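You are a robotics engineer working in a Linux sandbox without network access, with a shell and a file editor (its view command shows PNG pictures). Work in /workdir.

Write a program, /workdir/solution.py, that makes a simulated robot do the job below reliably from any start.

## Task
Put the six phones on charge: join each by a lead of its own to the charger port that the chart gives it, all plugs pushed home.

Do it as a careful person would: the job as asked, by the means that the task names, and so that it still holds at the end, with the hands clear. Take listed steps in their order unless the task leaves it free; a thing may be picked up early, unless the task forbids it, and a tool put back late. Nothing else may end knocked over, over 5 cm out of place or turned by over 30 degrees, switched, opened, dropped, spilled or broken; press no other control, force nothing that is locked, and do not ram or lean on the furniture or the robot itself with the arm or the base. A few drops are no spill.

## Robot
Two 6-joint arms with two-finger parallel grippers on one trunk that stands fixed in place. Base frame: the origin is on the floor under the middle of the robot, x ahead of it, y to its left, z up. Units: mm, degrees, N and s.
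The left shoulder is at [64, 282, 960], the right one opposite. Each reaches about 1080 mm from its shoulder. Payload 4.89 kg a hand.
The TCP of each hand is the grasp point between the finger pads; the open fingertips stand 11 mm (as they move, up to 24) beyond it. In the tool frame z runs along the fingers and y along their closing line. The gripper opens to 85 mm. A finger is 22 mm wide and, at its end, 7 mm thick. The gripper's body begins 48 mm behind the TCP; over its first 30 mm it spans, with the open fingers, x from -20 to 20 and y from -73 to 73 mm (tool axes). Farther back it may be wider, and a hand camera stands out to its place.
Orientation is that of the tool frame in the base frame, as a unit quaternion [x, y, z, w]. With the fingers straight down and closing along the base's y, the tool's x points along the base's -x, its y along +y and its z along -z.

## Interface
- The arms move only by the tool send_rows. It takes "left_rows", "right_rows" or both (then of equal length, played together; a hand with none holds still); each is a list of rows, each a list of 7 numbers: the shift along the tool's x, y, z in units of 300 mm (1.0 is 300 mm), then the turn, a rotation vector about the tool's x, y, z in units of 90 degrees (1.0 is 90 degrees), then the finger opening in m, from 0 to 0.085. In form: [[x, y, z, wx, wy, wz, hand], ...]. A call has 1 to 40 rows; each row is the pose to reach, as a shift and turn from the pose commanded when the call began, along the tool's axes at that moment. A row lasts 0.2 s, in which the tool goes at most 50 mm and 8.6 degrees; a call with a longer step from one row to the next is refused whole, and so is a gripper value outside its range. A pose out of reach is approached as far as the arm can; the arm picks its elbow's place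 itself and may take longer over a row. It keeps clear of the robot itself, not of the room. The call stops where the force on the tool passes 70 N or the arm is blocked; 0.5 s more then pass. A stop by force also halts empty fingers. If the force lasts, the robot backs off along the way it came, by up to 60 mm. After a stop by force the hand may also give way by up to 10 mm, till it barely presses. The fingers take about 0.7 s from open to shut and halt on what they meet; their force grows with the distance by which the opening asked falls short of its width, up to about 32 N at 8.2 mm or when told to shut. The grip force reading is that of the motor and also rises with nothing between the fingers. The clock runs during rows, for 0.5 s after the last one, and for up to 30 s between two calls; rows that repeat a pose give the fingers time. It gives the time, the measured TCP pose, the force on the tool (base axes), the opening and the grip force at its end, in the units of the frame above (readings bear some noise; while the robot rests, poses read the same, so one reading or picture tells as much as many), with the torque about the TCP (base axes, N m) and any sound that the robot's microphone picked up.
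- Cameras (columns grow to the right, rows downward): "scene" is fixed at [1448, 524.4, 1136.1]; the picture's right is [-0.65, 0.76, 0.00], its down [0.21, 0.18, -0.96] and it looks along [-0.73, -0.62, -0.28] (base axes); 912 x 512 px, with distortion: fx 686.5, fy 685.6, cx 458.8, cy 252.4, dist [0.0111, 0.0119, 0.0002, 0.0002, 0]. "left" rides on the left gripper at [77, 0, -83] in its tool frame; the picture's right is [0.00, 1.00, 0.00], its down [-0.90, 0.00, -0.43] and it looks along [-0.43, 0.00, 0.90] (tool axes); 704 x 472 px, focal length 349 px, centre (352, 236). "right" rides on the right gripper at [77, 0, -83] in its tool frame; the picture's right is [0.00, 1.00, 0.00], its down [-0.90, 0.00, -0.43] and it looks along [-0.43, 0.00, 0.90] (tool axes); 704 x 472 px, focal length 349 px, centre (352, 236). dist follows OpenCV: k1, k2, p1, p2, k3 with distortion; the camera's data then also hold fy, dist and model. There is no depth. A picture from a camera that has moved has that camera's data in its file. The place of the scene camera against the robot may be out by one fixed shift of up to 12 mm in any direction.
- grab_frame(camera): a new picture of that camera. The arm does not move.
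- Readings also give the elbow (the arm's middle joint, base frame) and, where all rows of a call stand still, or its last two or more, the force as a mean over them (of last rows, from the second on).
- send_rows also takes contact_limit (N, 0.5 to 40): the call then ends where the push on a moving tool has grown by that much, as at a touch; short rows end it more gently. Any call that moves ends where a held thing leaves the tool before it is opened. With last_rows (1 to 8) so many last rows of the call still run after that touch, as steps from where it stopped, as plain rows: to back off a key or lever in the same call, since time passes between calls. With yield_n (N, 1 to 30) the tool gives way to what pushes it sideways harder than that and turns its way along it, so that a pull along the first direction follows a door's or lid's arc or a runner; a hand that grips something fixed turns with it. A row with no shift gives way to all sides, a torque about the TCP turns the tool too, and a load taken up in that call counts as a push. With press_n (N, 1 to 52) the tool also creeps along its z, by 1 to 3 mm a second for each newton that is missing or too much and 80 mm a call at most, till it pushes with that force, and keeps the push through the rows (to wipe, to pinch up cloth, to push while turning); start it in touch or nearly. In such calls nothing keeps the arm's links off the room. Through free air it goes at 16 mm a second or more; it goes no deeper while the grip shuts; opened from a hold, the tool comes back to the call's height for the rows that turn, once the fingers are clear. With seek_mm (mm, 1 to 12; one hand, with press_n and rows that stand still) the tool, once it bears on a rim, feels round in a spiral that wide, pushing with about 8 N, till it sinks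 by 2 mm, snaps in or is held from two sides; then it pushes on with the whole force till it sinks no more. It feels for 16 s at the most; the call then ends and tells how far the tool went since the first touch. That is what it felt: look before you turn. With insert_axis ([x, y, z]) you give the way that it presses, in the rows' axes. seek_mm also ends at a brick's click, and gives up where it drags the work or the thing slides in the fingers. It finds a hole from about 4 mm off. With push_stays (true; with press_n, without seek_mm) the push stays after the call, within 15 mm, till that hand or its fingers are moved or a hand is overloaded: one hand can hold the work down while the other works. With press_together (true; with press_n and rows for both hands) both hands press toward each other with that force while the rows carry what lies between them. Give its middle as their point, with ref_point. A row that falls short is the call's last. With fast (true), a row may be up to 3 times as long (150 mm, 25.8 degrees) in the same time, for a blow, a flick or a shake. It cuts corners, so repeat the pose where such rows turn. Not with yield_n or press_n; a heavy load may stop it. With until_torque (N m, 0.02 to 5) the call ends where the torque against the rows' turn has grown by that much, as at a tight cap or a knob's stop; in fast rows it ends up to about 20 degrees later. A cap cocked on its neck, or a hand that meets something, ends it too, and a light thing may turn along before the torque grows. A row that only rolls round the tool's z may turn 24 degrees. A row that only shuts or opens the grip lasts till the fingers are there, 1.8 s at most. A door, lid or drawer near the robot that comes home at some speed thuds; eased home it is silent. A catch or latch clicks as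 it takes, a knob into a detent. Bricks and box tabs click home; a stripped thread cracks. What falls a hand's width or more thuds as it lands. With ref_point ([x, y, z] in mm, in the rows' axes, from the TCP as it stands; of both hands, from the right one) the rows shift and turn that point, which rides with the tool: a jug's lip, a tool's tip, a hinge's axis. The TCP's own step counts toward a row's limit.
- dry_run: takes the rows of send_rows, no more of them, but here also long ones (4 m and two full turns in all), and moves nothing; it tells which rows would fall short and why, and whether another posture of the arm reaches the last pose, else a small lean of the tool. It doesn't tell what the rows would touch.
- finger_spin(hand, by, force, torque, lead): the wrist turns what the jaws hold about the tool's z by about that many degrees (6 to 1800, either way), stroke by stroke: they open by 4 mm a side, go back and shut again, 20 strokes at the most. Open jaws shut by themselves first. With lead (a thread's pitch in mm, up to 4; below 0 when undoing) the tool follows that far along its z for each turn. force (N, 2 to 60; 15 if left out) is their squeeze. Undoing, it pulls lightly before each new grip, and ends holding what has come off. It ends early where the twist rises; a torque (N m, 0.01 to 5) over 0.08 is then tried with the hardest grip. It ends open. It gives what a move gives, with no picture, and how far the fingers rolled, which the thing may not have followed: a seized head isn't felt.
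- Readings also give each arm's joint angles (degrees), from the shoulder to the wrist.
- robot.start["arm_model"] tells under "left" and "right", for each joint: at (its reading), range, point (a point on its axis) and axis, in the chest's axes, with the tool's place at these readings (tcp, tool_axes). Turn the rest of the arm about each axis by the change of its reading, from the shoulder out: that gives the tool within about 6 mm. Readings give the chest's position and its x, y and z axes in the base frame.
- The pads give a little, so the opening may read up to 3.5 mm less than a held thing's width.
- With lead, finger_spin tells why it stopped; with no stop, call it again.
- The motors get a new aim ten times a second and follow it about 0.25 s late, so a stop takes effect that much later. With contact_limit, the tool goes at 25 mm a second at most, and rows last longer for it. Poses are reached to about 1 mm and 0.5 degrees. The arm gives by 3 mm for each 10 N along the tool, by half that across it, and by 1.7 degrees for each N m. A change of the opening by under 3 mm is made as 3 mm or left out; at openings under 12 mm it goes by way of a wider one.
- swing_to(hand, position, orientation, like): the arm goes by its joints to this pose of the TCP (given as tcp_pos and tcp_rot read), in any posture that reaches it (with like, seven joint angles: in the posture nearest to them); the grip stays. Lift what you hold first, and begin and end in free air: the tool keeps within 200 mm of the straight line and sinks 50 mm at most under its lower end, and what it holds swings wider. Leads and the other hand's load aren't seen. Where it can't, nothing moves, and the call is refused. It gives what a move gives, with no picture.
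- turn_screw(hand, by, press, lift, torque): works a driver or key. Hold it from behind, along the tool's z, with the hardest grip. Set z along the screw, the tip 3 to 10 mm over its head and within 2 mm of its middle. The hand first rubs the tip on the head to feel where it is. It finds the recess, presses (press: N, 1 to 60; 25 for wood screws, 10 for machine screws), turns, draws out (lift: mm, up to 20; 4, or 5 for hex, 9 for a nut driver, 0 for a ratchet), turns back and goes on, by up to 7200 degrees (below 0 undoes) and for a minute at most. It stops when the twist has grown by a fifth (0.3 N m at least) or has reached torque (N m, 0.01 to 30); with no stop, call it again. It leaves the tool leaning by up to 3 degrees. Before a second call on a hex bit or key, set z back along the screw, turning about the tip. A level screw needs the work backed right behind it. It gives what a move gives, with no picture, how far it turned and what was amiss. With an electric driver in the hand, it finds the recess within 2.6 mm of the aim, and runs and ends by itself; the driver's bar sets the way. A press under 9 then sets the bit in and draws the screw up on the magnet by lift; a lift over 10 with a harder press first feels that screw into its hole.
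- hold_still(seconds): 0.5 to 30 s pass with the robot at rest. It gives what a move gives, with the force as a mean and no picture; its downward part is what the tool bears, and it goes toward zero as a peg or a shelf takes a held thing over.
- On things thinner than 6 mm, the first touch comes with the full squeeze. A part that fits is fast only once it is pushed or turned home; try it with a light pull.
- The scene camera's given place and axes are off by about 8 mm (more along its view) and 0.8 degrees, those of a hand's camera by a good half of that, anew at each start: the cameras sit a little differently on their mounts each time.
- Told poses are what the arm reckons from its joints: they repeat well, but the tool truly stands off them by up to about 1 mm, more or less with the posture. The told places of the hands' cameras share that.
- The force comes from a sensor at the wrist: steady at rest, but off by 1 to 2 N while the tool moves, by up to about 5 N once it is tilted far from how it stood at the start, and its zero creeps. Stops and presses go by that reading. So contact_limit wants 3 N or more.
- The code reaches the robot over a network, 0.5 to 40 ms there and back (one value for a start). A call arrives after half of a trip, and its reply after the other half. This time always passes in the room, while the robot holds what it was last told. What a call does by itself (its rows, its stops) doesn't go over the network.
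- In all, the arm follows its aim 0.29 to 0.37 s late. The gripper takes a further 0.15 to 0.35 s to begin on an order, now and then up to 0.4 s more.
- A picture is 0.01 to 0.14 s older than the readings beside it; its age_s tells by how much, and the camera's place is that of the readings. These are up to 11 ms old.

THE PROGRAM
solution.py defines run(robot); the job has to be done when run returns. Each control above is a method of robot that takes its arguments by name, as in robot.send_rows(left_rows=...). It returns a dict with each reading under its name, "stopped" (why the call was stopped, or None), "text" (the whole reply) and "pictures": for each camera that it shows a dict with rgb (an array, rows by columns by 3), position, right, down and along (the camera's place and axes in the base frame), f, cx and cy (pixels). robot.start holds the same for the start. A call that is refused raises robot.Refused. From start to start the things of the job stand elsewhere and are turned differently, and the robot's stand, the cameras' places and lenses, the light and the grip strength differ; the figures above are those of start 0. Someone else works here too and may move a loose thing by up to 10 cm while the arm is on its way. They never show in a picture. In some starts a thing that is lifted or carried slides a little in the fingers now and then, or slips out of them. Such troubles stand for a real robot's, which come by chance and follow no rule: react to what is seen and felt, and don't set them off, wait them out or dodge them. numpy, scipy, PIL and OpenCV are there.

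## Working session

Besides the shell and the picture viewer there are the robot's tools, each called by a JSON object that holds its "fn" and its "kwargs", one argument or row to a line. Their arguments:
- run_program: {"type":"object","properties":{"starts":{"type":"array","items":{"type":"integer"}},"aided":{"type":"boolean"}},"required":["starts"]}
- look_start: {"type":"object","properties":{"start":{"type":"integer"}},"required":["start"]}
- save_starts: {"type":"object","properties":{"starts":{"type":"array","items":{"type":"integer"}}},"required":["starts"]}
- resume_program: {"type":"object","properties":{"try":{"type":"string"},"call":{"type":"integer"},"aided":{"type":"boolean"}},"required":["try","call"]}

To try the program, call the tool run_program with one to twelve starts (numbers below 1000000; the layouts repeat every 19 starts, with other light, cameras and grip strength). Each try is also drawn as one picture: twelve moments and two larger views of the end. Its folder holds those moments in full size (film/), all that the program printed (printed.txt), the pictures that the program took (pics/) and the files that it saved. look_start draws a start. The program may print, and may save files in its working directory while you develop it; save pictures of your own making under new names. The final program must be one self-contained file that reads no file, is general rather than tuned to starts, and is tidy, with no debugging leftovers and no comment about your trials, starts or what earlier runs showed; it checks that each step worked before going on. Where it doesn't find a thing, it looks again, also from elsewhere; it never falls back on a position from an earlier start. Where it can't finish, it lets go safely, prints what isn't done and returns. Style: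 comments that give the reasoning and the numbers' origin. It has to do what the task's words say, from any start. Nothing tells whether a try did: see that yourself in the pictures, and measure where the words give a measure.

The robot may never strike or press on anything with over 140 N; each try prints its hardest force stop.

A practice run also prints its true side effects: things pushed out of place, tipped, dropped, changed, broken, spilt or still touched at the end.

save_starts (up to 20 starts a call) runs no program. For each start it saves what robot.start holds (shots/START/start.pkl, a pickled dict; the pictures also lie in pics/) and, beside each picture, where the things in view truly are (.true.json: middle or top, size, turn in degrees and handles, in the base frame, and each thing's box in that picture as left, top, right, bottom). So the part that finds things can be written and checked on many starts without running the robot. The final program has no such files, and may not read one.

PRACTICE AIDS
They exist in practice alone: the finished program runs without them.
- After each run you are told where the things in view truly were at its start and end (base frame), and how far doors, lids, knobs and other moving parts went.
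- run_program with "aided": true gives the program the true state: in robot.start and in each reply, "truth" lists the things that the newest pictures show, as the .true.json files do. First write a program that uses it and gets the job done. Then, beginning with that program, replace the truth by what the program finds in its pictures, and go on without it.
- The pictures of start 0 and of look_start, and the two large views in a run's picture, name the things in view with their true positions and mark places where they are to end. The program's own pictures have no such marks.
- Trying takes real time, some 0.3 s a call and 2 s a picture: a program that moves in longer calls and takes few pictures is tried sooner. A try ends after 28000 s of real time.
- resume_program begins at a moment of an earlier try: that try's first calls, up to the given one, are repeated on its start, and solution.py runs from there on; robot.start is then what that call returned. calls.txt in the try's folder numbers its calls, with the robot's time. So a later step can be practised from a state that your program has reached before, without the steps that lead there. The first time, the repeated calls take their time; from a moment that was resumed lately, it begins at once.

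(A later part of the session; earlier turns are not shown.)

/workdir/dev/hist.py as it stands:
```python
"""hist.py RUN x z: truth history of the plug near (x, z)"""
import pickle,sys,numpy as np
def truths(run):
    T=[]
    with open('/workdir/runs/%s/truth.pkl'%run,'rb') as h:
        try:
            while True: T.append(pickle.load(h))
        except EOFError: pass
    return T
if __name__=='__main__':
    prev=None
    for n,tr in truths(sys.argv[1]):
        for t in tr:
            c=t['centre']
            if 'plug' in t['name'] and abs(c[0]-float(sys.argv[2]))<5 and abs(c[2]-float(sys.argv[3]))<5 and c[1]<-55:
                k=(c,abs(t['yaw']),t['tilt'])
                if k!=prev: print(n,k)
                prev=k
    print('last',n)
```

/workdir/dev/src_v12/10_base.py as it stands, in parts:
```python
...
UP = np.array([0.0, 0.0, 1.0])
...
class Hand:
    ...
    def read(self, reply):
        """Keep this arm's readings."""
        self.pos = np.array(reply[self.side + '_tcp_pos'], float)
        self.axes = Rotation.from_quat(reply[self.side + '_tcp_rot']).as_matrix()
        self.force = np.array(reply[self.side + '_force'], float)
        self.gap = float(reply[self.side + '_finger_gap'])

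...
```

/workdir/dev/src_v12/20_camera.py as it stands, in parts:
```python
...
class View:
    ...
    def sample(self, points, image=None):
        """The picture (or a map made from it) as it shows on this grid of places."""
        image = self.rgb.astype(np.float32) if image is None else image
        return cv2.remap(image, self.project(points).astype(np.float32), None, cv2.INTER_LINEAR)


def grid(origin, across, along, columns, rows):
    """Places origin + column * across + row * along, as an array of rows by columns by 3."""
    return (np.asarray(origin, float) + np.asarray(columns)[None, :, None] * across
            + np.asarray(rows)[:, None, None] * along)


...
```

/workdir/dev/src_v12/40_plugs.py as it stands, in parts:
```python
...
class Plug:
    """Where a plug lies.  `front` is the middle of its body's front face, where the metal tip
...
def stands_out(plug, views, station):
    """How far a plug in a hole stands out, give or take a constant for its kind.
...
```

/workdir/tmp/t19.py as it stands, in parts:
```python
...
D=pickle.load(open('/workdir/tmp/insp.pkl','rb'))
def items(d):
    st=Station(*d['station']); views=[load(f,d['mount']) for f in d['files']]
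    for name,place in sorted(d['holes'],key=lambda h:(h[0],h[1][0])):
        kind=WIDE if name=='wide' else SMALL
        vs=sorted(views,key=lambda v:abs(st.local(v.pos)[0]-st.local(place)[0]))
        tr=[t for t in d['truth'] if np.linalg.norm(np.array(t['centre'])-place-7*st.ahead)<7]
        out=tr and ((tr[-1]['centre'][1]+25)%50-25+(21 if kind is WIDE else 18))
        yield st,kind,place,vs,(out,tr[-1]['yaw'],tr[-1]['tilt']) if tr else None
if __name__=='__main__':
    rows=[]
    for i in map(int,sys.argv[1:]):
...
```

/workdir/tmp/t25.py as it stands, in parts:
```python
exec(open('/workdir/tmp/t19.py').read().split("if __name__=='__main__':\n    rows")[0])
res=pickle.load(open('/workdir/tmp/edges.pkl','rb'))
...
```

```bash
cd /workdir && cat src/70_job.py
```

```text
# ------------------------------------------------------------------------------------ the job

class Job(Handler):
    """Chooses what to do next from fresh pictures, one plug at a time."""

    # Stands for a view of all the leads: from above, and from either side.  The other two also
    # see the table beside the charger's ends, which the fingers hide from the first.
    OVERVIEWS = np.array([(-10, 95, 290, 0, 10, 0), (-180, 35, 260, 0, 10, 20),
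                          (80, 70, 250, 0, 10, 8)])
    # The order of the leads, counted from the robot.  The two farthest are out of reach and have
    # to be slid nearer, so the one before them goes first and makes room.
    SEQUENCE = (3, 4, 5, 2, 1, 0)
    # With the slides, the job takes some 20 steps; it is given up after many times as much.
    MOST_STEPS, MOST_TROUBLES = 150, 40

    def __init__(self, robot):
        super().__init__(robot)
        self.troubles = 0
        self.top = None  # the last overview
        self.subject = None  # the end that is being dealt with
        self.suspects = []  # seated ends of which one has come loose, the likeliest first

    def overview(self):
        """Look at all the leads, and bring what is known of their ends up to date."""
        # After each trouble the stands shift, so that other things are hidden than before.
        stands = self.OVERVIEWS + [*((0, 0), (-25, -20), (20, -35))[self.troubles % 3], 0, 0, 0, 0]
        top = self.top = Tabletop(self.look_around(stands[:1])[0], self.station)
        # Plugs that are in their holes appear in the picture too, shifted by their height.
        seated = [top.as_seen(end.plug.at(back)) for end in self.seated() for back in (6, 18, 30)]
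        sources = {plug: top for plug in top.plugs()
                   if all(np.linalg.norm(plug.middle - place) > 11 for place in seated)}
        # If not all the loose plugs are plain to see, the other stands look under the cables.
        if sum(plug.score > 0.62 for plug in sources) < len(self.holes) - len(self.seated()):
            others = [Tabletop(view, self.station) for view in self.look_around(stands[1:])]
            overlay = Overlay([top] + others)
            log('  single', list(sources))  #D
            # What only the first picture shows is in the air, and so more often a cable.
            for plug in sources:
                plug.score -= 0.08
            sources.update({plug: overlay for plug in overlay.plugs()})
            log('  overlay', [plug for plug in sources if sources[plug] is overlay])  #D
        self.adopt(top, self.follow(distinct(sources), sources))
        log('overview', [end.plug if end.plug in sources else ('?', end.plug, end.hint and end.hint[0]) for end in self.loose()])  #D
        return top

    def follow(self, plugs, sources):
        """Match the known loose ends with the plugs now seen; return the plugs left over.

        Most plugs stay where they were, so the cost soon levels off with distance: one that was
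        dragged far cannot take the place of one that lies still.  An end may also be hidden, but
        that grows less likely with each close look that does not find it.  A far move costs 1,
        and so does a wrong colour or a score as poor as that of mere cables.
        """
        loose = self.loose()
        costs = np.zeros((len(loose), len(plugs) + len(loose)))
        for row, end in enumerate(loose):
            costs[row] = 1.35 + 0.3 * min(len(end.searched), 2)
            for column, plug in enumerate(plugs):
                distance = np.linalg.norm(plug.middle - sources[plug].as_seen(end.plug.middle))
                tried = sum(np.linalg.norm(plug.middle - place) < 15 for place in end.searched)
                costs[row, column] = (
                    1 - np.exp(-distance / 25) + distance / 900 + 0.8 * tried
                    + abs(wrapped(plug.heading - end.plug.heading)) / 900
                    + 3 * max(0.62 - plug.score, 0) + 0.9 * (plug.white != end.white)
                    + 0.3 * (plug.kind is not end.kind))
        columns = linear_sum_assignment(costs)[1]
        for end, column in zip(loose, columns):
            end.hint = None
            if column < len(plugs):
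                source = sources[plugs[column]]
                plugs[column].white = end.white
                plug = source.plug_near(plugs[column], [end.kind])
                sources[plug] = source  #D
                if min(plug.score, plugs[column].score) > 0.56:
                    end.plug, end.eye = plug, source.eye
                else:
                    end.hint = plug, source.eye
        return [plug for column, plug in enumerate(plugs) if column not in columns]

    def adopt(self, top, plugs):
        """Make leads of those plugs that a cable is seen to join.

        Where two cables run together, it helps that a lead's ends mostly lie near each other.
        """
        wide, small = ([plug for plug in plugs if plug.kind is kind and plug.score > 0.5]
                       for kind in (WIDE, SMALL))
        if len(self.ends) >= len(self.holes) or not wide or not small:
            return
        likely = np.array([[
            (link + np.exp(-np.linalg.norm(one.middle - other.middle) / 80)
             + 3 * min(one.score, other.score, 0.65)) * (one.white == other.white)
            for link, other in zip(top.links(one.cable_end, one.heading, one.white, small), small)]
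            for one in wide])
        log('adopt', wide, small, likely * 10)  #D
        for row, column in sorted(zip(*linear_sum_assignment(likely, maximize=True)),
                                  key=lambda pair: -likely[pair]):
            # Two sure plugs count 1.95, so the rest has to come from the cable or their nearness.
            if likely[row, column] > 2.35 and len(self.ends) < len(self.holes):
                one, other = End(wide[row], top.eye), End(small[column], top.eye)
                one.twin, other.twin = other, one
                self.ends += [one, other]

    def before_port(self, port, places, aside=0.0, ahead=0.0):
        """Which of these places a plug in that port would put out of the fingers' reach, give or
        take the margins.  That is its own width and length, and a finger's room around it."""
        offsets = places - port.place
        return ((abs(offsets @ self.station.across) < 21 + aside)
                & (offsets @ self.station.ahead < 50 + ahead))

    def in_the_way(self, plug, goals, other):
        """For which goals the plug, or the cable that it trails, would close in on the other."""
        spine = other.spine()[0][::3, :2]
        path = np.array([plug.at(back) + share * (1 - back / 130) * (goals - plug.middle)
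                         for back in (5, 20, 45, 70) for share in (0, 0.25, 0.5, 0.75, 1)])[..., :2]
        apart = np.linalg.norm(path[..., None, :] - spine, axis=-1).min(-1).reshape(4, 5, -1)
        # The body needs room for a finger beside it, the cable only half as much.
        room = np.minimum(np.array([25, 25, 12, 12])[:, None], apart[:, 0] - 1)
        return (apart[:, 1:].min(1) < room).any(0) | (apart[:2, -1].min(0) < 23)

    def wrong_side(self, end, places):
        """By how much an end would lie crossed with its twin at each of these places.

        The cables keep the bend that they were laid out with, which has the wide plug on the right
        as seen from the tips.  Against that bend, the cable tends to turn a loose plug on its edge.
        """
        right = (places - end.twin.plug.middle) @ direction(end.twin.plug.heading - 90)
        return np.maximum(-right if end.kind is WIDE else right, 0)

    def slide_costs(self, end, top, places, port, claims):
        """What it costs to bring an end to each of the places, in mm of way; 1000 rules one out."""
        station, plug = self.station, end.plug
        # What covers a hand's room around a place counts, except for the plug itself.
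        clutter = top.clutter()
        cv2.line(clutter, *top.cells(plug.at(np.array([[-8], [55]]))).round().astype(int).tolist(),
                 0, int(22 / top.STEP))
        clutter = cv2.blur(clutter, (int(40 / top.STEP), int(36 / top.STEP)))
        distances = np.linalg.norm((places - plug.middle)[:, :2], axis=1)
        costs = distances + 200 * top.read(clutter, places[None])[0]
        # A plug that keeps springing back is slid farther each time.
        costs += 1000 * (distances < 15 + 10 * np.clip(end.shifts - 2, 0, 4))
        # Close to the charger, the cables from the phones hang in the hand's way.
        costs += np.maximum(55 - station.local(places)[:, 1], 0)
        # Pushed back along its own cable, a plug tends to swing round or to spring back.
        costs += np.maximum((places - plug.middle) @ direction(plug.heading), 0)
        for hole in self.holes:
            if hole is port or hole.kind is WIDE and hole.end:
                costs += 1000 * self.before_port(hole, places, 9, 9)
            if hole.kind is WIDE and hole.end:
                # The way there must not cross a seated plug, and had better not cross its cable.
                here, there = ((station.local(where) - station.local(hole.place)).T
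                               for where in (plug.middle, places))
                share = abs(here[0]) / (abs(here[0] - there[0]) + 1e-6)
                crossing = here[1] + share * (there[1] - here[1])
                costs += (here[0] * there[0] < 0) * np.where(crossing < 65, 1000, 40)
        if np.linalg.norm(plug.middle - end.twin.plug.middle) < 90:
            costs += 100 * (self.wrong_side(end, places) > 0)
        for other in self.loose():
            if other is not end:
                claimed = any(other is claimant for claimant, _ in claims)
                costs += (1000 if claimed else 90) * self.in_the_way(plug, places, other.plug)
        return costs

    def better_place(self, end, top, pitches, port=None, claims=(), slack=0.0):
        """The plug as it would lie at the nearest place where it can be taken with ease.

        It keeps clear of `port`, and of the ways that other plugs claim for themselves.  With
        `slack` it may still lie so far out of reach.
        """
        station, plug = self.station, end.plug
        places = grid(station.at(0, 0, end.kind.height / 2), station.across, station.ahead,
                      np.arange(-215, 230, 5), np.arange(36, 190, 5)).reshape(-1, 3)
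        # Some reach is kept in hand, and more for a plug that has sprung back or lagged before.
        outward = (6 + 5 * min(end.shifts, 4) - slack) * station.across
        # On the way it is turned toward the charger, by 50 degrees at most.
        off_square = wrapped(plug.heading - station.heading)
        turn = np.clip(np.clip(off_square, -30, 15) - off_square, -50, 50)
        for index in np.argsort(self.slide_costs(end, top, places, port, claims)):
            laid = plug.moved(places[index] - plug.middle, turn)
            farther = laid.moved(outward)
            if (self.overreach(farther) < 70 and self.plan_grasp(farther, pitches, [], EASY)
                    and (slack or self.plan_grasp(laid, pitches, self.seated(), EASY))
                    and not any(self.in_the_way(claimant.plug, goal[None], laid)[0]
                                for claimant, goal in claims)):
                return laid
        raise Trouble('there is no room for the %s plug' % end.kind.name)

    def shift(self, end, top, close, pitches, port=None, claims=(), slack=0.0):
        """Slide a plug toward a better place, or else first a plug that lies in its way there.

        `close` holds the pictures of `look_at`, if they have just been taken.
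        """
        goal = self.better_place(end, top, pitches, port, claims, slack)
        log('shift', end.plug, 'to', goal)  #D
        claims = [*claims, (end, goal.middle)]
        blockers = [other for other in self.loose() if all(other is not one for one, _ in claims)
                    and other.shifts < 5 and other.failures < 3
                    and self.in_the_way(end.plug, goal.middle[None], other.plug)[0]]
        if blockers and len(claims) < 4:
            other = min(blockers, key=lambda one: np.linalg.norm(one.plug.middle - end.plug.middle))
            return self.shift(other, top, None, [0], port, claims)
        self.subject = end
        end.shifts, end.fumbles = end.shifts + 1, 0
        close = close or self.look_at(end)
        shift = (goal.middle - end.plug.middle) * [1, 1, 0]
        turn = wrapped(goal.heading - end.plug.heading)
        # Over a longer stroke the fingertip would creep off the plug.
        share = 1 / max(1, np.linalg.norm(shift) / 80, abs(turn) / 50)
        self.slide(end, share * shift, share * turn, close)

    def easy_holes(self, hole):
        """The like holes that an upright hand reaches, the nearest to this one's partner first."""
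        return sorted((other for other in self.holes
                       if other.kind is hole.kind and self.pitches_for(other)),
                      key=lambda other: np.linalg.norm(other.place - hole.partner.place))

    def stand_in(self, end, hole):
        """The hole that an end goes into first, on its way to this one; None if it finds no room.

        An upright hand has to reach it.  And the cable from a port must not come to lie along its
        lead's small plug, so in that case the wide plug waits in the next port.
        """
        spares = [other for other in self.easy_holes(hole) if not other.end]
        if hole not in spares:
            return spares[0] if spares else None
        twin = end.twin.plug.middle
        if end.kind is SMALL or end.twin.hole or not self.before_port(hole, twin, 9, np.inf):
            return hole
        side = np.sign(self.across(end.plug.middle) - self.across(twin))
        return next((other for other in spares
                     if np.linalg.norm(other.place - hole.place) < 1.5 * PORT_PITCH
                     and side * (self.across(other.place) - self.across(twin)) > 30), hole)

    def choose(self):
        """The end to deal with next and its hole; of a fresh lead, the wide end.

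        A lead that is begun is finished at once, before other cables come to lie on its free end.
        The free leads go to the free pairs of holes in the order in which they lie, so that the
        fewest cross.
        """
        ports = sorted((hole for hole in self.holes if hole.kind is WIDE),
                       key=lambda port: self.across(port.place + port.partner.place))

        def turn(hole):
            """A phone beyond easy reach needs another one as its stand-in, so it cannot be late."""
            port = hole if hole.kind is WIDE else hole.partner
            usual = self.SEQUENCE.index(ports.index(port))
            return usual if self.pitches_for(port.partner) else min(usual, 2.4)

        moves = [(turn(end.twin.goal) / 10 - 1, end, end.twin.goal.partner)
                 for end in self.loose() if end.twin.hole]
        # A plug stays in its stand-in until the far leads are done, as its loop would hinder them.
        moves += [(2.5, end, end.goal) for end in self.seated() if end.hole is not end.goal]
        goals = [end.goal for end in self.seated()]
        free = [port for port in ports if port not in goals and port.partner not in goals]
        leads = [end for end in self.loose() if end.kind is WIDE and not end.twin.hole]
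        if free and leads:
            gaps = [[self.across((end.plug.middle + end.twin.plug.middle) / 2)
                     - (ports.index(port) - 2.5) * PHONE_PITCH for port in free] for end in leads]
            moves += [(turn(free[column]), leads[row], free[column])
                      for row, column in zip(*linear_sum_assignment(np.square(gaps)))]
        moves = [move for move in moves if not move[2].end]
        if not moves:
            raise Trouble('no free lead is to be seen')
        # An end that keeps failing lets the others go first, which may free it.
        return min(moves, key=lambda move: move[0] + 0.4 * max(move[1].failures - 6, 0) ** 2)[1:]

    def small_goes_first(self, wide, port):
        """Whether a fresh lead is better begun at its small end.

        The end that waits is drawn up to 30 mm toward the charger, and must not get under a plug
        there.  And of a far lead, the nearer end clears the way for the other.
        """
        def cornered(end, ports):
            return any(self.before_port(hole, end.plug.middle, 10, 30) for hole in ports)

        small = wide.twin
        filled = [end.hole for end in self.seated() if end.kind is WIDE]
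        if port.partner.end or abs(wide.failures - small.failures) > 2:
            return wide.failures > small.failures and not port.partner.end
        if self.overreach(wide.plug) > max(self.overreach(small.plug), 0):
            return True
        return (cornered(small, filled + [self.stand_in(wide, port) or port])
                and not cornered(wide, filled))

    def check_seat(self):
        """Put the likeliest suspect in afresh.  If it was loose, the others are cleared."""
        end = self.subject = self.suspects[0]
        hole = end.hole
        # One that cannot be had is left to the last inspection.
        if end.failures > 5:
            return self.suspects.remove(end)
        if not (hole and self.draw_out(end)):
            self.suspects.clear()
        del self.suspects[:1]
        if hole:
            self.insert(hole)

    def judge_seated(self):
        """Look at the seated plugs from close by, and note which of them are not home.

        A plug that is fast has 2 degrees of play sideways and 4 up and down; one that was levered
        out of its seat, which makes no sound, stands 6 degrees askew or more.  The bounds lie
        between these, with more room for the tilt, which shows poorly from above.  A plug can also
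        creep straight out by 1 to 3 mm.  Those that are home measure up to 0.5 mm more than the
        median of their kind at the charger, and 1.1 mm at the phones.
        """
        heading, outs = self.station.heading, {}
        views = self.look_around([(across, -25, 150, 0, 0, 0) for across in range(-230, 200, 70)])
        for end in self.seated():
            ideal = Plug(end.kind, end.hole.place, heading, end.white, 1.0)
            views.sort(key=lambda view: abs(self.across(view.pos) - self.across(ideal.front)))
            plug = as_seated(ideal, views[:3])
            outs[end] = stands_out(ideal, views[:3], self.station)
            skew = np.hypot(wrapped(plug.heading - heading) / 3.6, plug.tilt / 11)
            # The flanks of a black plug in deep shade still score 0.4; under half that, it is gone.
            end.skew = skew if plug.score > 0.2 else 1.5
            log('inspect', end.hole.name, plug, '%.2f' % end.skew, [(t['yaw'], t['tilt']) for t in self.truths(end.hole.place + 7 * self.station.ahead)])  #D
            turned = plug.heading if skew > 1 and plug.score > 0.2 else heading
            end.plug = Plug(end.kind, end.plug.front, turned, end.white, 1.0)
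        for end in outs:
            usual = np.median([outs[other] for other in outs if other.kind is end.kind])
            log('stands out', end.hole.name, '%.2f' % (outs[end] - usual))  #D
            # If it looks the same after two firm pushes, it is the picture that misleads.
            end.short = outs[end] - usual > (0.7 if end.kind is WIDE else 1.2) and end.pushes < 2

    def inspect(self):
        """Suspect the plug that stands most askew, or else push home those that stand out; tell
        whether there was nothing of the kind to do."""
        self.judge_seated()
        askew = [end for end in self.seated() if end.skew > 1 and end.doubts < 2]
        if askew:
            self.suspects = [max(askew, key=lambda end: end.skew)]
            self.suspects[0].doubts += 1
            return False
        short = [end for end in self.seated() if end.short and end.failures < 4]
        for end in short:
            self.subject = end
            self.push_home(end)
        return not short

    def resting_place(self, end, top):
        """How a plug that is in the fingers had best be laid on the table: in the open if its twin
        is out of the way and its cable allows, or else near where it was."""
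        spot = self.open_spot(end, top) if end.twin.hole else None
        if spot is None or self.wrong_side(end, spot) > 30:
            return self.better_place(end, top, [0])
        return end.plug.moved(spot - end.plug.middle, self.station.heading - end.plug.heading)

    def evict(self, end, top):
        """Take a plug out of its hole for the time being, and lay it on the table."""
        log('evict', end.hole.name)  #D
        self.draw_out(end)
        self.put_down(self.resting_place(end, top))

    def open_spot(self, end, top, slack=0.0):
        """The barest spot of the table where this end can be taken, and not far from its twin.

        With `slack` it may lie so far out of reach, at the cost of being slid in from there.
        """
        station = self.station
        places = grid(station.at(0, 0, end.kind.height / 2), station.across, station.ahead,
                      np.arange(-180, 190, 10), np.arange(90, 210, 10)).reshape(-1, 3)
        clutter = cv2.blur(top.clutter(), (int(70 / top.STEP),) * 2)
        # The twin goes back into its hole, and from 250 mm on it would drag this end along.
        apart = np.linalg.norm(places - end.twin.hole.place, axis=1)
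        beyond = np.linalg.norm((places - self.hand.shoulder)[:, :2], axis=1) + 20 - UPRIGHT_REACH
        costs = (1500 * top.read(clutter, places[None])[0] + 40 * self.dice.random(len(places))
                 + 0.5 * apart + 6 * np.maximum(apart - 250, 0) + 2 * self.wrong_side(end, places)
                 + (beyond > 0) * (40 + beyond) + 1000 * (beyond > slack))
        return places[costs.argmin()]

    def set_free(self, end, top):
        """Make a plug that is lost or stuck fit to be taken; return False if there is no need.

        It is drawn into the open by its lead's other end.  If that cannot be had either, a plug
        that covers it is taken out for the time being.
        """
        if end.twin.hole and (len(end.searched) >= 3 or end.setbacks >= 4 or end.shifts >= 7):
            spot, hole = self.open_spot(end, top, slack=90), end.twin.hole
            self.draw_out(end.twin)
            end.setbacks, end.shifts, end.fumbles, end.searched = 0, 0, 0, []
            self.hang_out(spot)
            self.insert(hole)
            return True
        for other in self.seated():
            if (end.setbacks >= 4 and other.kind is WIDE
                    and self.before_port(other.hole, end.plug.middle)):
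                end.setbacks, end.searched = 0, []
                self.evict(other, top)
                return True
        return False

    def step(self):
        """Do the next thing toward filling a hole."""
        if self.hand.pops and not self.suspects:
            # A plug has come loose.  If none looks so, it is most often one that was pulled by its
            # own cable, or else by one that the hand caught.
            self.judge_seated()
            place = self.hand.pops.pop(0)
            self.suspects = sorted(self.seated(), key=lambda end: (
                end.skew <= 1 and not end.short, end.twin is not self.subject,
                np.linalg.norm(end.plug.middle - place)))
        if self.suspects:
            return self.check_seat()
        self.subject = None
        for socket in self.holes:
            if socket.doubtful and not socket.end:
                self.measure_again(socket)
        top = self.overview()
        end, hole = self.choose()
        self.subject = end
        if end.hole:
            self.draw_out(end)
            return self.insert(end.goal)
        if not end.twin.hole:
            # A leaning hand needs room, so a far plug is slid in before its own lead stands there.
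            if self.overreach(end.plug) > 65 and end.shifts < 4 and end.failures < 3:
                return self.shift(end, top, None, [0], slack=30)
            if self.small_goes_first(end, hole):
                end, hole = end.twin, hole.partner
        self.subject = end
        log('=====', end.plug, 'for', hole.name)  #D
        if not self.set_free(end, top):
            self.bring(end, hole, top)

    def bring(self, end, hole, top):
        """Put a loose end into its hole or a stand-in, or else do what has to come before that."""
        target = self.stand_in(end, hole)
        if not target:
            return self.evict(self.easy_holes(hole)[0].end, top)
        pitches = self.pitches_for(target)
        # A loose plug right before the port would end up under the one that goes in there.
        for other in self.loose():
            if (hole.kind is WIDE and other is not end and other.shifts < 3 and other.failures < 3
                    and self.before_port(target, other.plug.middle)):
                return self.shift(other, top, None, [0], target)
        close = self.look_at(end)
        plan = functools.partial(self.plan_grasp, end.plug, pitches,
                                 [other for other in self.ends if other is not end])
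        # An odd grasp is only risked once several slides have not helped.
        grasp = plan(PLAIN) or plan(PLAIN, shove=True) or end.shifts >= 4 and plan(np.inf)
        if end.fumbles >= 2 or not grasp:
            return self.shift(end, top, close, pitches)
        aside, back, risk = self.way_in(end, grasp.over, grasp.axes, close, grasp)
        if end.shifts < 2 and (risk > 1.3 or self.hemmed(end.plug, close)):
            log('  hemmed')  #D
            return self.shift(end, top, close, pitches)
        end.fumbles += 1
        self.take(end, grasp, aside, back)
        end.goal = hole
        self.insert(target)

    def recover(self):
        """After a trouble: put away a plug that is still held, and lift the hand."""
        hand, hold = self.hand, self.hold
        end = hold and hold.end
        if end and not end.hole:
            below = np.append(self.held_front()[:2], self.station.table + end.kind.height / 2)
            if hold.source and hold.source is not end.goal:
                # It is safest back in its stand-in.  Once off its diagonal, it rolls till square.
                self.rise()
                hand.travel(leg(dwell=8))
                if abs(hand.gap - end.kind.width) <= 0.5:
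                    hold.roll = 0
                with contextlib.suppress(*FAILURES):
                    self.check_hold()
                    return self.insert(hold.source)
            if hand.gap > 5:
                for place in (lambda: self.resting_place(end, self.top), lambda: end.plug):
                    with contextlib.suppress(*FAILURES):
                        return self.put_down(place())
            # It has slipped out, and lies somewhere below.
            end.plug = end.plug.moved(below - end.plug.front)
        self.let_go()

    def undone(self):
        """The ports that are not yet joined to their phones."""
        return [hole for hole in self.holes
                if hole.kind is WIDE and not (hole.end and hole.end.twin.hole is hole.partner)]

    def work(self):
        """Go on until all is done and has been checked, or troubles will not cease."""
        self.survey()
        log('pitches', [(hole.name, self.pitches_for(hole)) for hole in self.holes])  #D
        for _ in range(self.MOST_STEPS):
            try:
                if self.undone() or self.suspects or self.hand.pops:
                    self.step()
                elif self.inspect():
                    return
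            except FAILURES as failure:
                log('TROUBLE', failure if isinstance(failure, Trouble) else traceback.format_exc())  #D
                self.troubles += 1
                if self.subject:
                    self.subject.failures += 1
                    self.subject.setbacks += 1
                self.recover()
                if self.troubles > self.MOST_TROUBLES:
                    raise
        raise Trouble('the leads do not come right')

    def withdraw(self):
        """Put away whatever is held, and take the hand well clear of the work."""
        if self.station:
            self.recover()
            self.hand.move(leg(self.station.at(0, -25, 250), hand_frame(self.station.heading), 85))

    def shortcomings(self):
        """What is not done, in words."""
        if not self.holes:
            return ['no phone is put on charge']
        return ([f'{port.name} is not joined to {port.partner.name}' for port in self.undone()]
                + [f'the plug in {end.hole.name} may not be pushed home' for end in self.seated()
                   if end.skew > 1 or end.short or end in self.suspects])


def run(robot):
    """Do the job, take the hand away in any case, and tell how it has ended."""
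    job = Job(robot)
    for stage in (job.work, job.withdraw):
        try:
            stage()
        except FAILURES as failure:
            print('Stopped:', failure)
    missing = job.shortcomings()
    print('Not done: ' + '; '.join(missing) if missing else 'All six phones are on charge.')
```

```bash
cd /workdir && python tmp/t18.py 047 && cat > tmp/t26.py <<'E'
exec(open('/workdir/tmp/t19.py').read().split("if __name__=='__main__':\n    rows")[0])
from multiprocessing import Pool
cv2.setNumThreads(1)
def one(i):
    its=list(items(D[i])); br=[]
    for st,kind,place,vs,t in its:
        g=grid(place+kind.height/2*UP,st.across,st.ahead,np.arange(-3,3,.5),np.arange(4,18,.5))
        br.append(np.median(vs[0].sample(g)))
    B=np.array(br).reshape(2,6); W=(B>(B.max(1,keepdims=True)+B.min(1,keepdims=True))/2.3).ravel()
    return [stands_out(Plug(kind,place,st.heading,W[k],1.0),vs[:3],st) for k,(st,kind,place,vs,t) in enumerate(its)],W
with Pool(4) as p: R=p.map(one,range(len(D)))
print(' '*11+'teal  pink  white yell  blue  red   p6    p5    p4    p3    p2    p1')
for d,(a,W) in zip(D,R):
    a=np.array(a); r=a-np.repeat(np.median(a.reshape(2,6),1),6)
    print(d['run'][4:].ljust(10),' '.join('%4.1f%s'%(r[k],'bw'[int(W[k])]) for k in range(12)), np.median(a.reshape(2,6),1).round(1))
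E
python tmp/t26.py; python tmp/t19.py 0 1 2 3 4 5
```

```text
037_start190
037_start193
037_start193
037_start198
037_start202
037_start206multiprocessing.pool.RemoteTraceback: 
"""
Traceback (most recent call last):
  File "/workdir/tmp/t18.py", line 23, in one
    j.measure(vs[0],vs[1:])
    ~~~~~~~~~^^^^^^^^^^^^^^
  File "<string>", line 1115, in measure
  File "<string>", line 1063, in measure_socket
  File "<string>", line 392, in find_hole
TypeError: 'int' object is not subscriptable
"""

The above exception was the direct cause of the following exception:

Traceback (most recent call last):
  File "/workdir/tmp/t18.py", line 29, in <module>
    with Pool(4) as p: D=sum(p.map(one,runs),[])
                             ~~~~~^^^^^^^^^^
TypeError: 'int' object is not subscriptable
python3.13: can't open file '/workdir/tmp/t26.py': [Errno 2] No such file or directory
```

View /workdir/tmp/m.png

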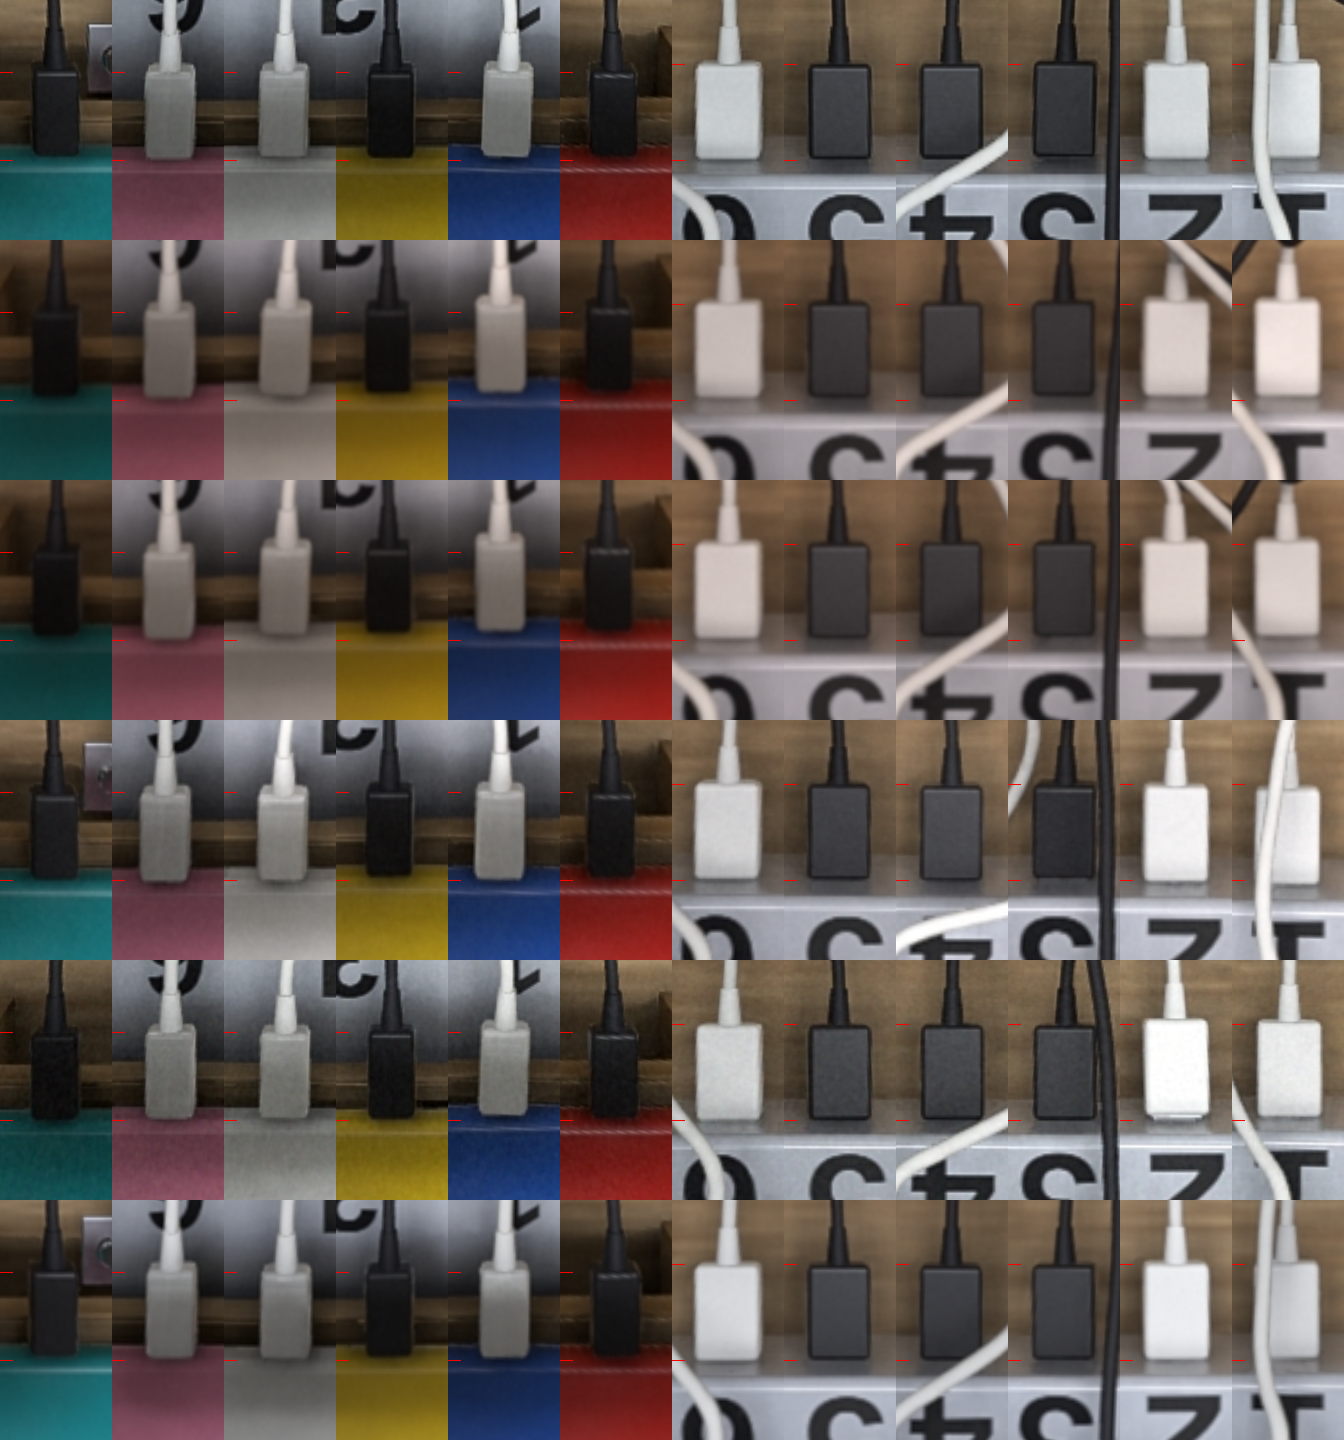

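```bash
cd /workdir && grep -n "def find_hole" -A45 src/30_station.py; grep -n "FAILURES =" -B3 -A3 src/*.py; cat src/50_survey.py; cat tmp/t6.py | head -40
```

```text
59:def find_hole(views, guess, heading, size, reach):
60-    """Middle of the dark opening of this size on an upright face near `guess`, and its contrast.
61-
62-    Each picture is laid onto trial faces.  Only on the true one do they all show, at the same
63-    place, a box that is darker than each of its four borders.  `reach` bounds the search across,
64-    ahead and up.
65-    """
66-    step, border = 0.25, 1.5
67-    across, ahead = direction(heading - 90), direction(heading)
68-    width, height, rim = (int(round(length / step)) | 1 for length in (*size, border))
69-    aside, above = (width + rim) // 2, (height + rim) // 2
70-    pad_x, pad_z = aside + rim, above + rim
71-    columns = np.arange(-int(reach[0] / step) - pad_x, int(reach[0] / step) + pad_x + 1) * step
72-    rows = np.arange(-int(reach[2] / step) - pad_z, int(reach[2] / step) + pad_z + 1) * step
73-    maps = [np.log(view.rgb.max(2).astype(np.float32) + 4) for view in views]
74-    best = (guess, 0.0)
75-    for depth in np.arange(-reach[1], reach[1] + step, step):
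76-        places = grid(guess + depth * ahead, across, UP, columns, rows)
77-        total = 0
78-        for view, brightness in zip(views, maps):
79-            face = view.sample(places, brightness)
80-            box, upright, level = (cv2.blur(face, shape) for shape in
81-                                   ((width, height), (rim, height), (width, rim)))
82-            borders = np.array([np.roll(upright, aside, 1), np.roll(upright, -aside, 1),
83-                                np.roll(level, above, 0), np.roll(level, -above, 0)])
84-            total = total + (borders.mean(0) + borders.min(0)) / 2 - box
85-        total = total[pad_z:-pad_z, pad_x:-pad_x] / len(views)
86-        _, contrast, _, (column, row) = cv2.minMaxLoc(total)
87-        if contrast > best[1]:
88-            best = (places[row + pad_z, column + pad_x], contrast)
89-    return best
90-
91-
92-def good_views(views, point, heading):
93-    """Those of the views that show an opening here from its front, and at over a pixel a mm."""
94-    chosen = []
95-    for view in views:
96-        sight = view.pos - point
97-        column, row = view.project(point).round().astype(int)
98-        rows, columns = view.rgb.shape[:2]
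99-        distance = np.linalg.norm(sight)
100-        if (distance < 290 and sight @ direction(heading) > 0.4 * distance
101-                and 25 < column < columns - 25 and 15 < row < rows - 15
102-                and view.clear_of_open_fingers()[row + 5, column]):
103-            chosen.append(view)
104-    return chosen
src/10_base.py-38-
src/10_base.py-39-
src/10_base.py-40-# In a picture that shows nothing to measure, the fits fail with one of the other two.
src/10_base.py:41:FAILURES = (Trouble, ValueError, cv2.error)
src/10_base.py-42-
src/10_base.py-43-
src/10_base.py-44-def direction(heading):


# --------------------------------------------------------------------------------- the survey

class Hole:
    """A port or a phone's socket: the middle of its opening, and the kind of plug that it takes."""

    def __init__(self, name, kind, place):
        self.name, self.kind, self.place = name, kind, place
        self.partner = None  # the hole that the chart joins it to
        self.end = None  # the end of a lead that sits in it
        self.contrast = 0.0  # of a socket's opening, when it was last seen
        self.doubtful = False  # whether it has to be measured again


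class Surveyor:
    """Looks at the workplace with the right hand's camera, and keeps what it has measured."""

    # Stands for the survey.  The hand is turned about each of its axes for the calibration; the
    # second and third stand face the chart, and the last three the openings.
    STANDS = np.array([(70, 0, 210, 45, 0, 15), (50, 0, 230, 5, -45, 0), (-70, 0, 230, 20, -45, 0),
                       (-100, 20, 200, -40, 0, -15), (-120, -10, 122, 0, -35, 0),
                       (0, -10, 122, 0, -35, 0), (115, -10, 125, 0, -35, 0)])

    def __init__(self, robot):
        self.robot, self.hand = robot, Hand(robot, 'right')
        self.mount = np.zeros(6)
        self.station = self.chart = None
        self.holes = []

    def look_from(self, pos, heading, pitch=0.0, roll=0.0):
        """A picture with the open hand at this pose."""
        # The rows at rest let the fingers open and the arm stand still before the picture.
        dwell = 1 if self.hand.opening > 80 else 3
        axes = self.hand.leaned(pos, hand_frame(heading, pitch, roll))
        self.hand.move(leg(pos, axes, 85, dwell=dwell))
        return self.picture()

    def picture(self):
        """A picture from where the hand is."""
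        reply = self.robot.grab_frame(camera='right')
        self.truth = reply.get('truth') or []  #D
        log('  picture', self.robot.n)  #D
        return View(reply['pictures']['right'], self.mount)

    def look_around(self, stands):
        """Pictures from stands given as across, ahead, height, turn, pitch and roll."""
        station = self.station
        return [self.look_from(station.at(*stand[:3]), station.heading + stand[3], *stand[4:])
                for stand in stands]

    def find_station(self):
        """Find the rack from above, and return that picture.

        From 350 mm over the table the camera takes in most of what the right hand can reach.
        """
        # The left hand makes room.  The right one turns close to the trunk, away from the board.
        Hand(self.robot, 'left').move(leg([520, 460, 1100]))
        self.hand.move(leg([min(self.hand.pos[0], 540), self.hand.pos[1], 1100]),
                       leg([560, -130, 1100], hand_frame(135)))
        for x, y in ((780, -130), (760, -30), (700, 100)):
            view = self.look_from(np.array([x, y, 1090.0]), 90, -10)
            if self.place_station(view):
                return view
        raise Trouble('the rack with the phones is not to be seen')

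    def place_station(self, view):
        """Set the station roughly by the rack; tell whether this picture shows it."""
        rack = find_rack(view, USUAL_TABLE)
        if rack:
            middle, heading = rack
            origin = middle + CHARGER_AHEAD * direction(heading) - PHONE_TOP * UP
            self.station = Station(origin, heading)
        return bool(rack)

    def measure_ports(self, views):
        """Set the station by the row of its six ports."""
        station = self.station
        offsets = (np.arange(6) - 2.5) * PORT_PITCH
        guesses = [station.at(offset, 0, PORT_HEIGHT) for offset in offsets]
        found = [find_hole(good_views(views, guess, station.heading), guess, station.heading,
                           PORT_SIZE, (6, 7, 5)) for guess in guesses]
        log('ports', [(station.local(place), round(contrast, 2)) for place, contrast in found])  #D
        # A port in plain view has twice this contrast, or more.
        clear = np.array([contrast > 0.35 for _, contrast in found])
        if clear.sum() < 4:
            raise Trouble("the charger's ports are not clearly seen")
        places = np.array([place for place, _ in found])[clear]
        run, middle = np.polyfit(offsets[clear], places, 1)
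        self.station = Station(middle - PORT_HEIGHT * UP, heading_of(run) + 90)
        log('station', self.station.origin, self.station.heading)  #D

    def measure_socket(self, socket, views):
        """Seek a socket at the shelf's height, and tell whether these pictures show it.

        The phones lie loose, so each has to be sought by itself.  A black cable may look like a
        socket too, but not as clearly as the socket did.
        """
        heading, guess = self.station.heading, socket.place + AXIS_DROP * UP
        place, contrast = find_hole(good_views(views, guess, heading), guess, heading,
                                    SOCKET_SIZE, (12, 6, 0))
        log('socket', self.station.local(place), round(contrast, 2), 'was', self.station.local(guess), round(socket.contrast, 2))  #D
        seen = contrast > max(0.2, 0.7 * socket.contrast)
        if seen:
            socket.place[:2], socket.contrast = place[:2], contrast
        return seen

    def measure_again(self, socket):
        """Look at a socket from close by, as its phone may have been nudged."""
        across = min(self.station.local(socket.place)[0], 115)  # as far as the arm reaches
        stands = [(across + aside, -10, 135, 0, -35, 0) for aside in (-70, 0)]
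        self.measure_socket(socket, self.look_around(stands))
        socket.doubtful = False

    def feel_height(self):
        """Touch the charger's top between two numbers: the hand's own reckoning of heights is up
        to 1 mm off, and the fingers have to stop just short of the table."""
        station, hand = self.station, self.hand
        top = station.at(0, -18, CHARGER_TOP + FINGER_LENGTH)
        hand.move(leg(top + 60 * UP, hand_frame(station.heading), 0, dwell=2),
                  leg(top + 5 * UP, dwell=2))
        hand.travel(leg(top - 5 * UP, step=1.5), contact_limit=4)
        error = hand.pos[2] - top[2]
        log('felt', error)  #D
        hand.move(leg(top + 60 * UP))
        if abs(error) > 3.5:
            raise Trouble("the charger's top is not felt where it was seen")
        station.origin[2] += error

    def read_chart(self, views, phones):
        """The phones' places in the rack in the order of the chart's rows."""
        others = (self.look_around([(across, 0, 240, 0, -45, 0)])[0] for across in (20, 90, -60))
        for view in itertools.chain(views, others):
            reading = self.chart.read(view, phones)
            if reading:
                order, paper = reading
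                self.station.cast = paper[0] / paper[2]
                return order
        raise Trouble('the chart cannot be read')

    def measure(self, above, views):
        """Measure the station's holes in these pictures, and pair them as the chart says."""
        features = calibrate([above] + views, self.mount)
        self.place_station(above)
        self.measure_ports([above] + views)
        station = self.station
        self.chart = Chart(features, station)
        sockets = [Hole('phone %d from the robot' % (slot + 1), SMALL, station.at(
            (slot - 2.5) * PHONE_PITCH, -CHARGER_AHEAD, SOCKET_HEIGHT - AXIS_DROP))
            for slot in range(6)]
        for socket in sockets:
            socket.doubtful = not self.measure_socket(socket, views)
        order = self.read_chart(views[1:3], phone_colours(above, station))
        self.feel_height()
        for socket in sockets:
            socket.place[2] = station.table + SOCKET_HEIGHT - AXIS_DROP
        slots = range(6) if first_port_is_nearest(above, station) else range(5, -1, -1)
        ports = [Hole('port %d' % (row + 1), WIDE,
                      station.at((slot - 2.5) * PORT_PITCH, 0, PORT_HEIGHT - AXIS_DROP))
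                 for row, slot in enumerate(slots)]
        # The chart lists the ports from 1 to 6, top down.
        for port, slot in zip(ports, order):
            port.partner, sockets[slot].partner = sockets[slot], port
        self.holes = ports + sockets

    def survey(self):
        """Find and measure the station.  What is not made out is looked at from other stands."""
        above = self.find_station()
        for farther in (0, 12, 24):
            stands = self.STANDS + np.array([-farther, farther, farther, 0, 0, 0])
            try:
                return self.measure(above, self.look_around(stands))
            except FAILURES as failure:
                log('SURVEY', failure)  #D
                last = failure
        raise last
exec(open('/workdir/dev/off.py').read()); exec(open('/workdir/dev/debug.py').read())
import time
start=pickle.load(open('/workdir/shots/0/start.pkl','rb'))
class R: pass
def job_at(run,n):
    r=R(); r.start=start; r.Refused=ValueError; j=Job(Counting(r)); restore(j,'/workdir/runs/%s/state_%03d.pkl'%(run,n)); return j
LOG[0]=sys.stdout
if __name__=='__main__':
  run='034_start46'
  for n,pics,xy in [(133,(141,143),(895,14)),(163,(171,173),(891,1)),(223,(231,233),(874,-4)),(279,(287,289),(885,-5)),(335,(339,341),(888,-9))]:
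    j=job_at(run,n); views=[load(pic(run,c),j.mount) for c in range(n+2,pics[0],2)]
    it=iter(views); j.look_around=lambda stands:[next(it) for _ in stands]; LOG[0]=open('/dev/null','w'); j.overview()
    end=min(j.loose(),key=lambda e:np.linalg.norm(e.plug.middle[:2]-xy)); it2=iter([load(pic(run,c),j.mount) for c in pics]); j.look_from=lambda *a:next(it2); j.truth=[]
    tops=j.look_at(end); LOG[0]=sys.stdout
    t=time.time(); others=[o for o in j.ends if o is not end]; g=j.plan_grasp(end.plug,[0,5,10,15],others,PLAIN); t1=time.time(); g2=j.plan_grasp(end.plug,[0,5,10,15],others,PLAIN,shove=True)
    print(n,end.plug,end.twin.plug,g and (g.turn,g.pitch,g.roll),g2 and (g2.turn,g2.pitch,g2.roll),'%.1f %.1f'%(t1-t,time.time()-t1))
    if g2: j.way_in(end,g2.pos+9*UP,g2.axes,tops,g2)
  j=job_at('034_start66',394); j.all_truth=[]
  j.look_around=lambda stands:[load(pic('034_start66',c),j.mount) for c in (415,396,376)]
  t=time.time(); print(j.inspect(),time.time()-t)
```

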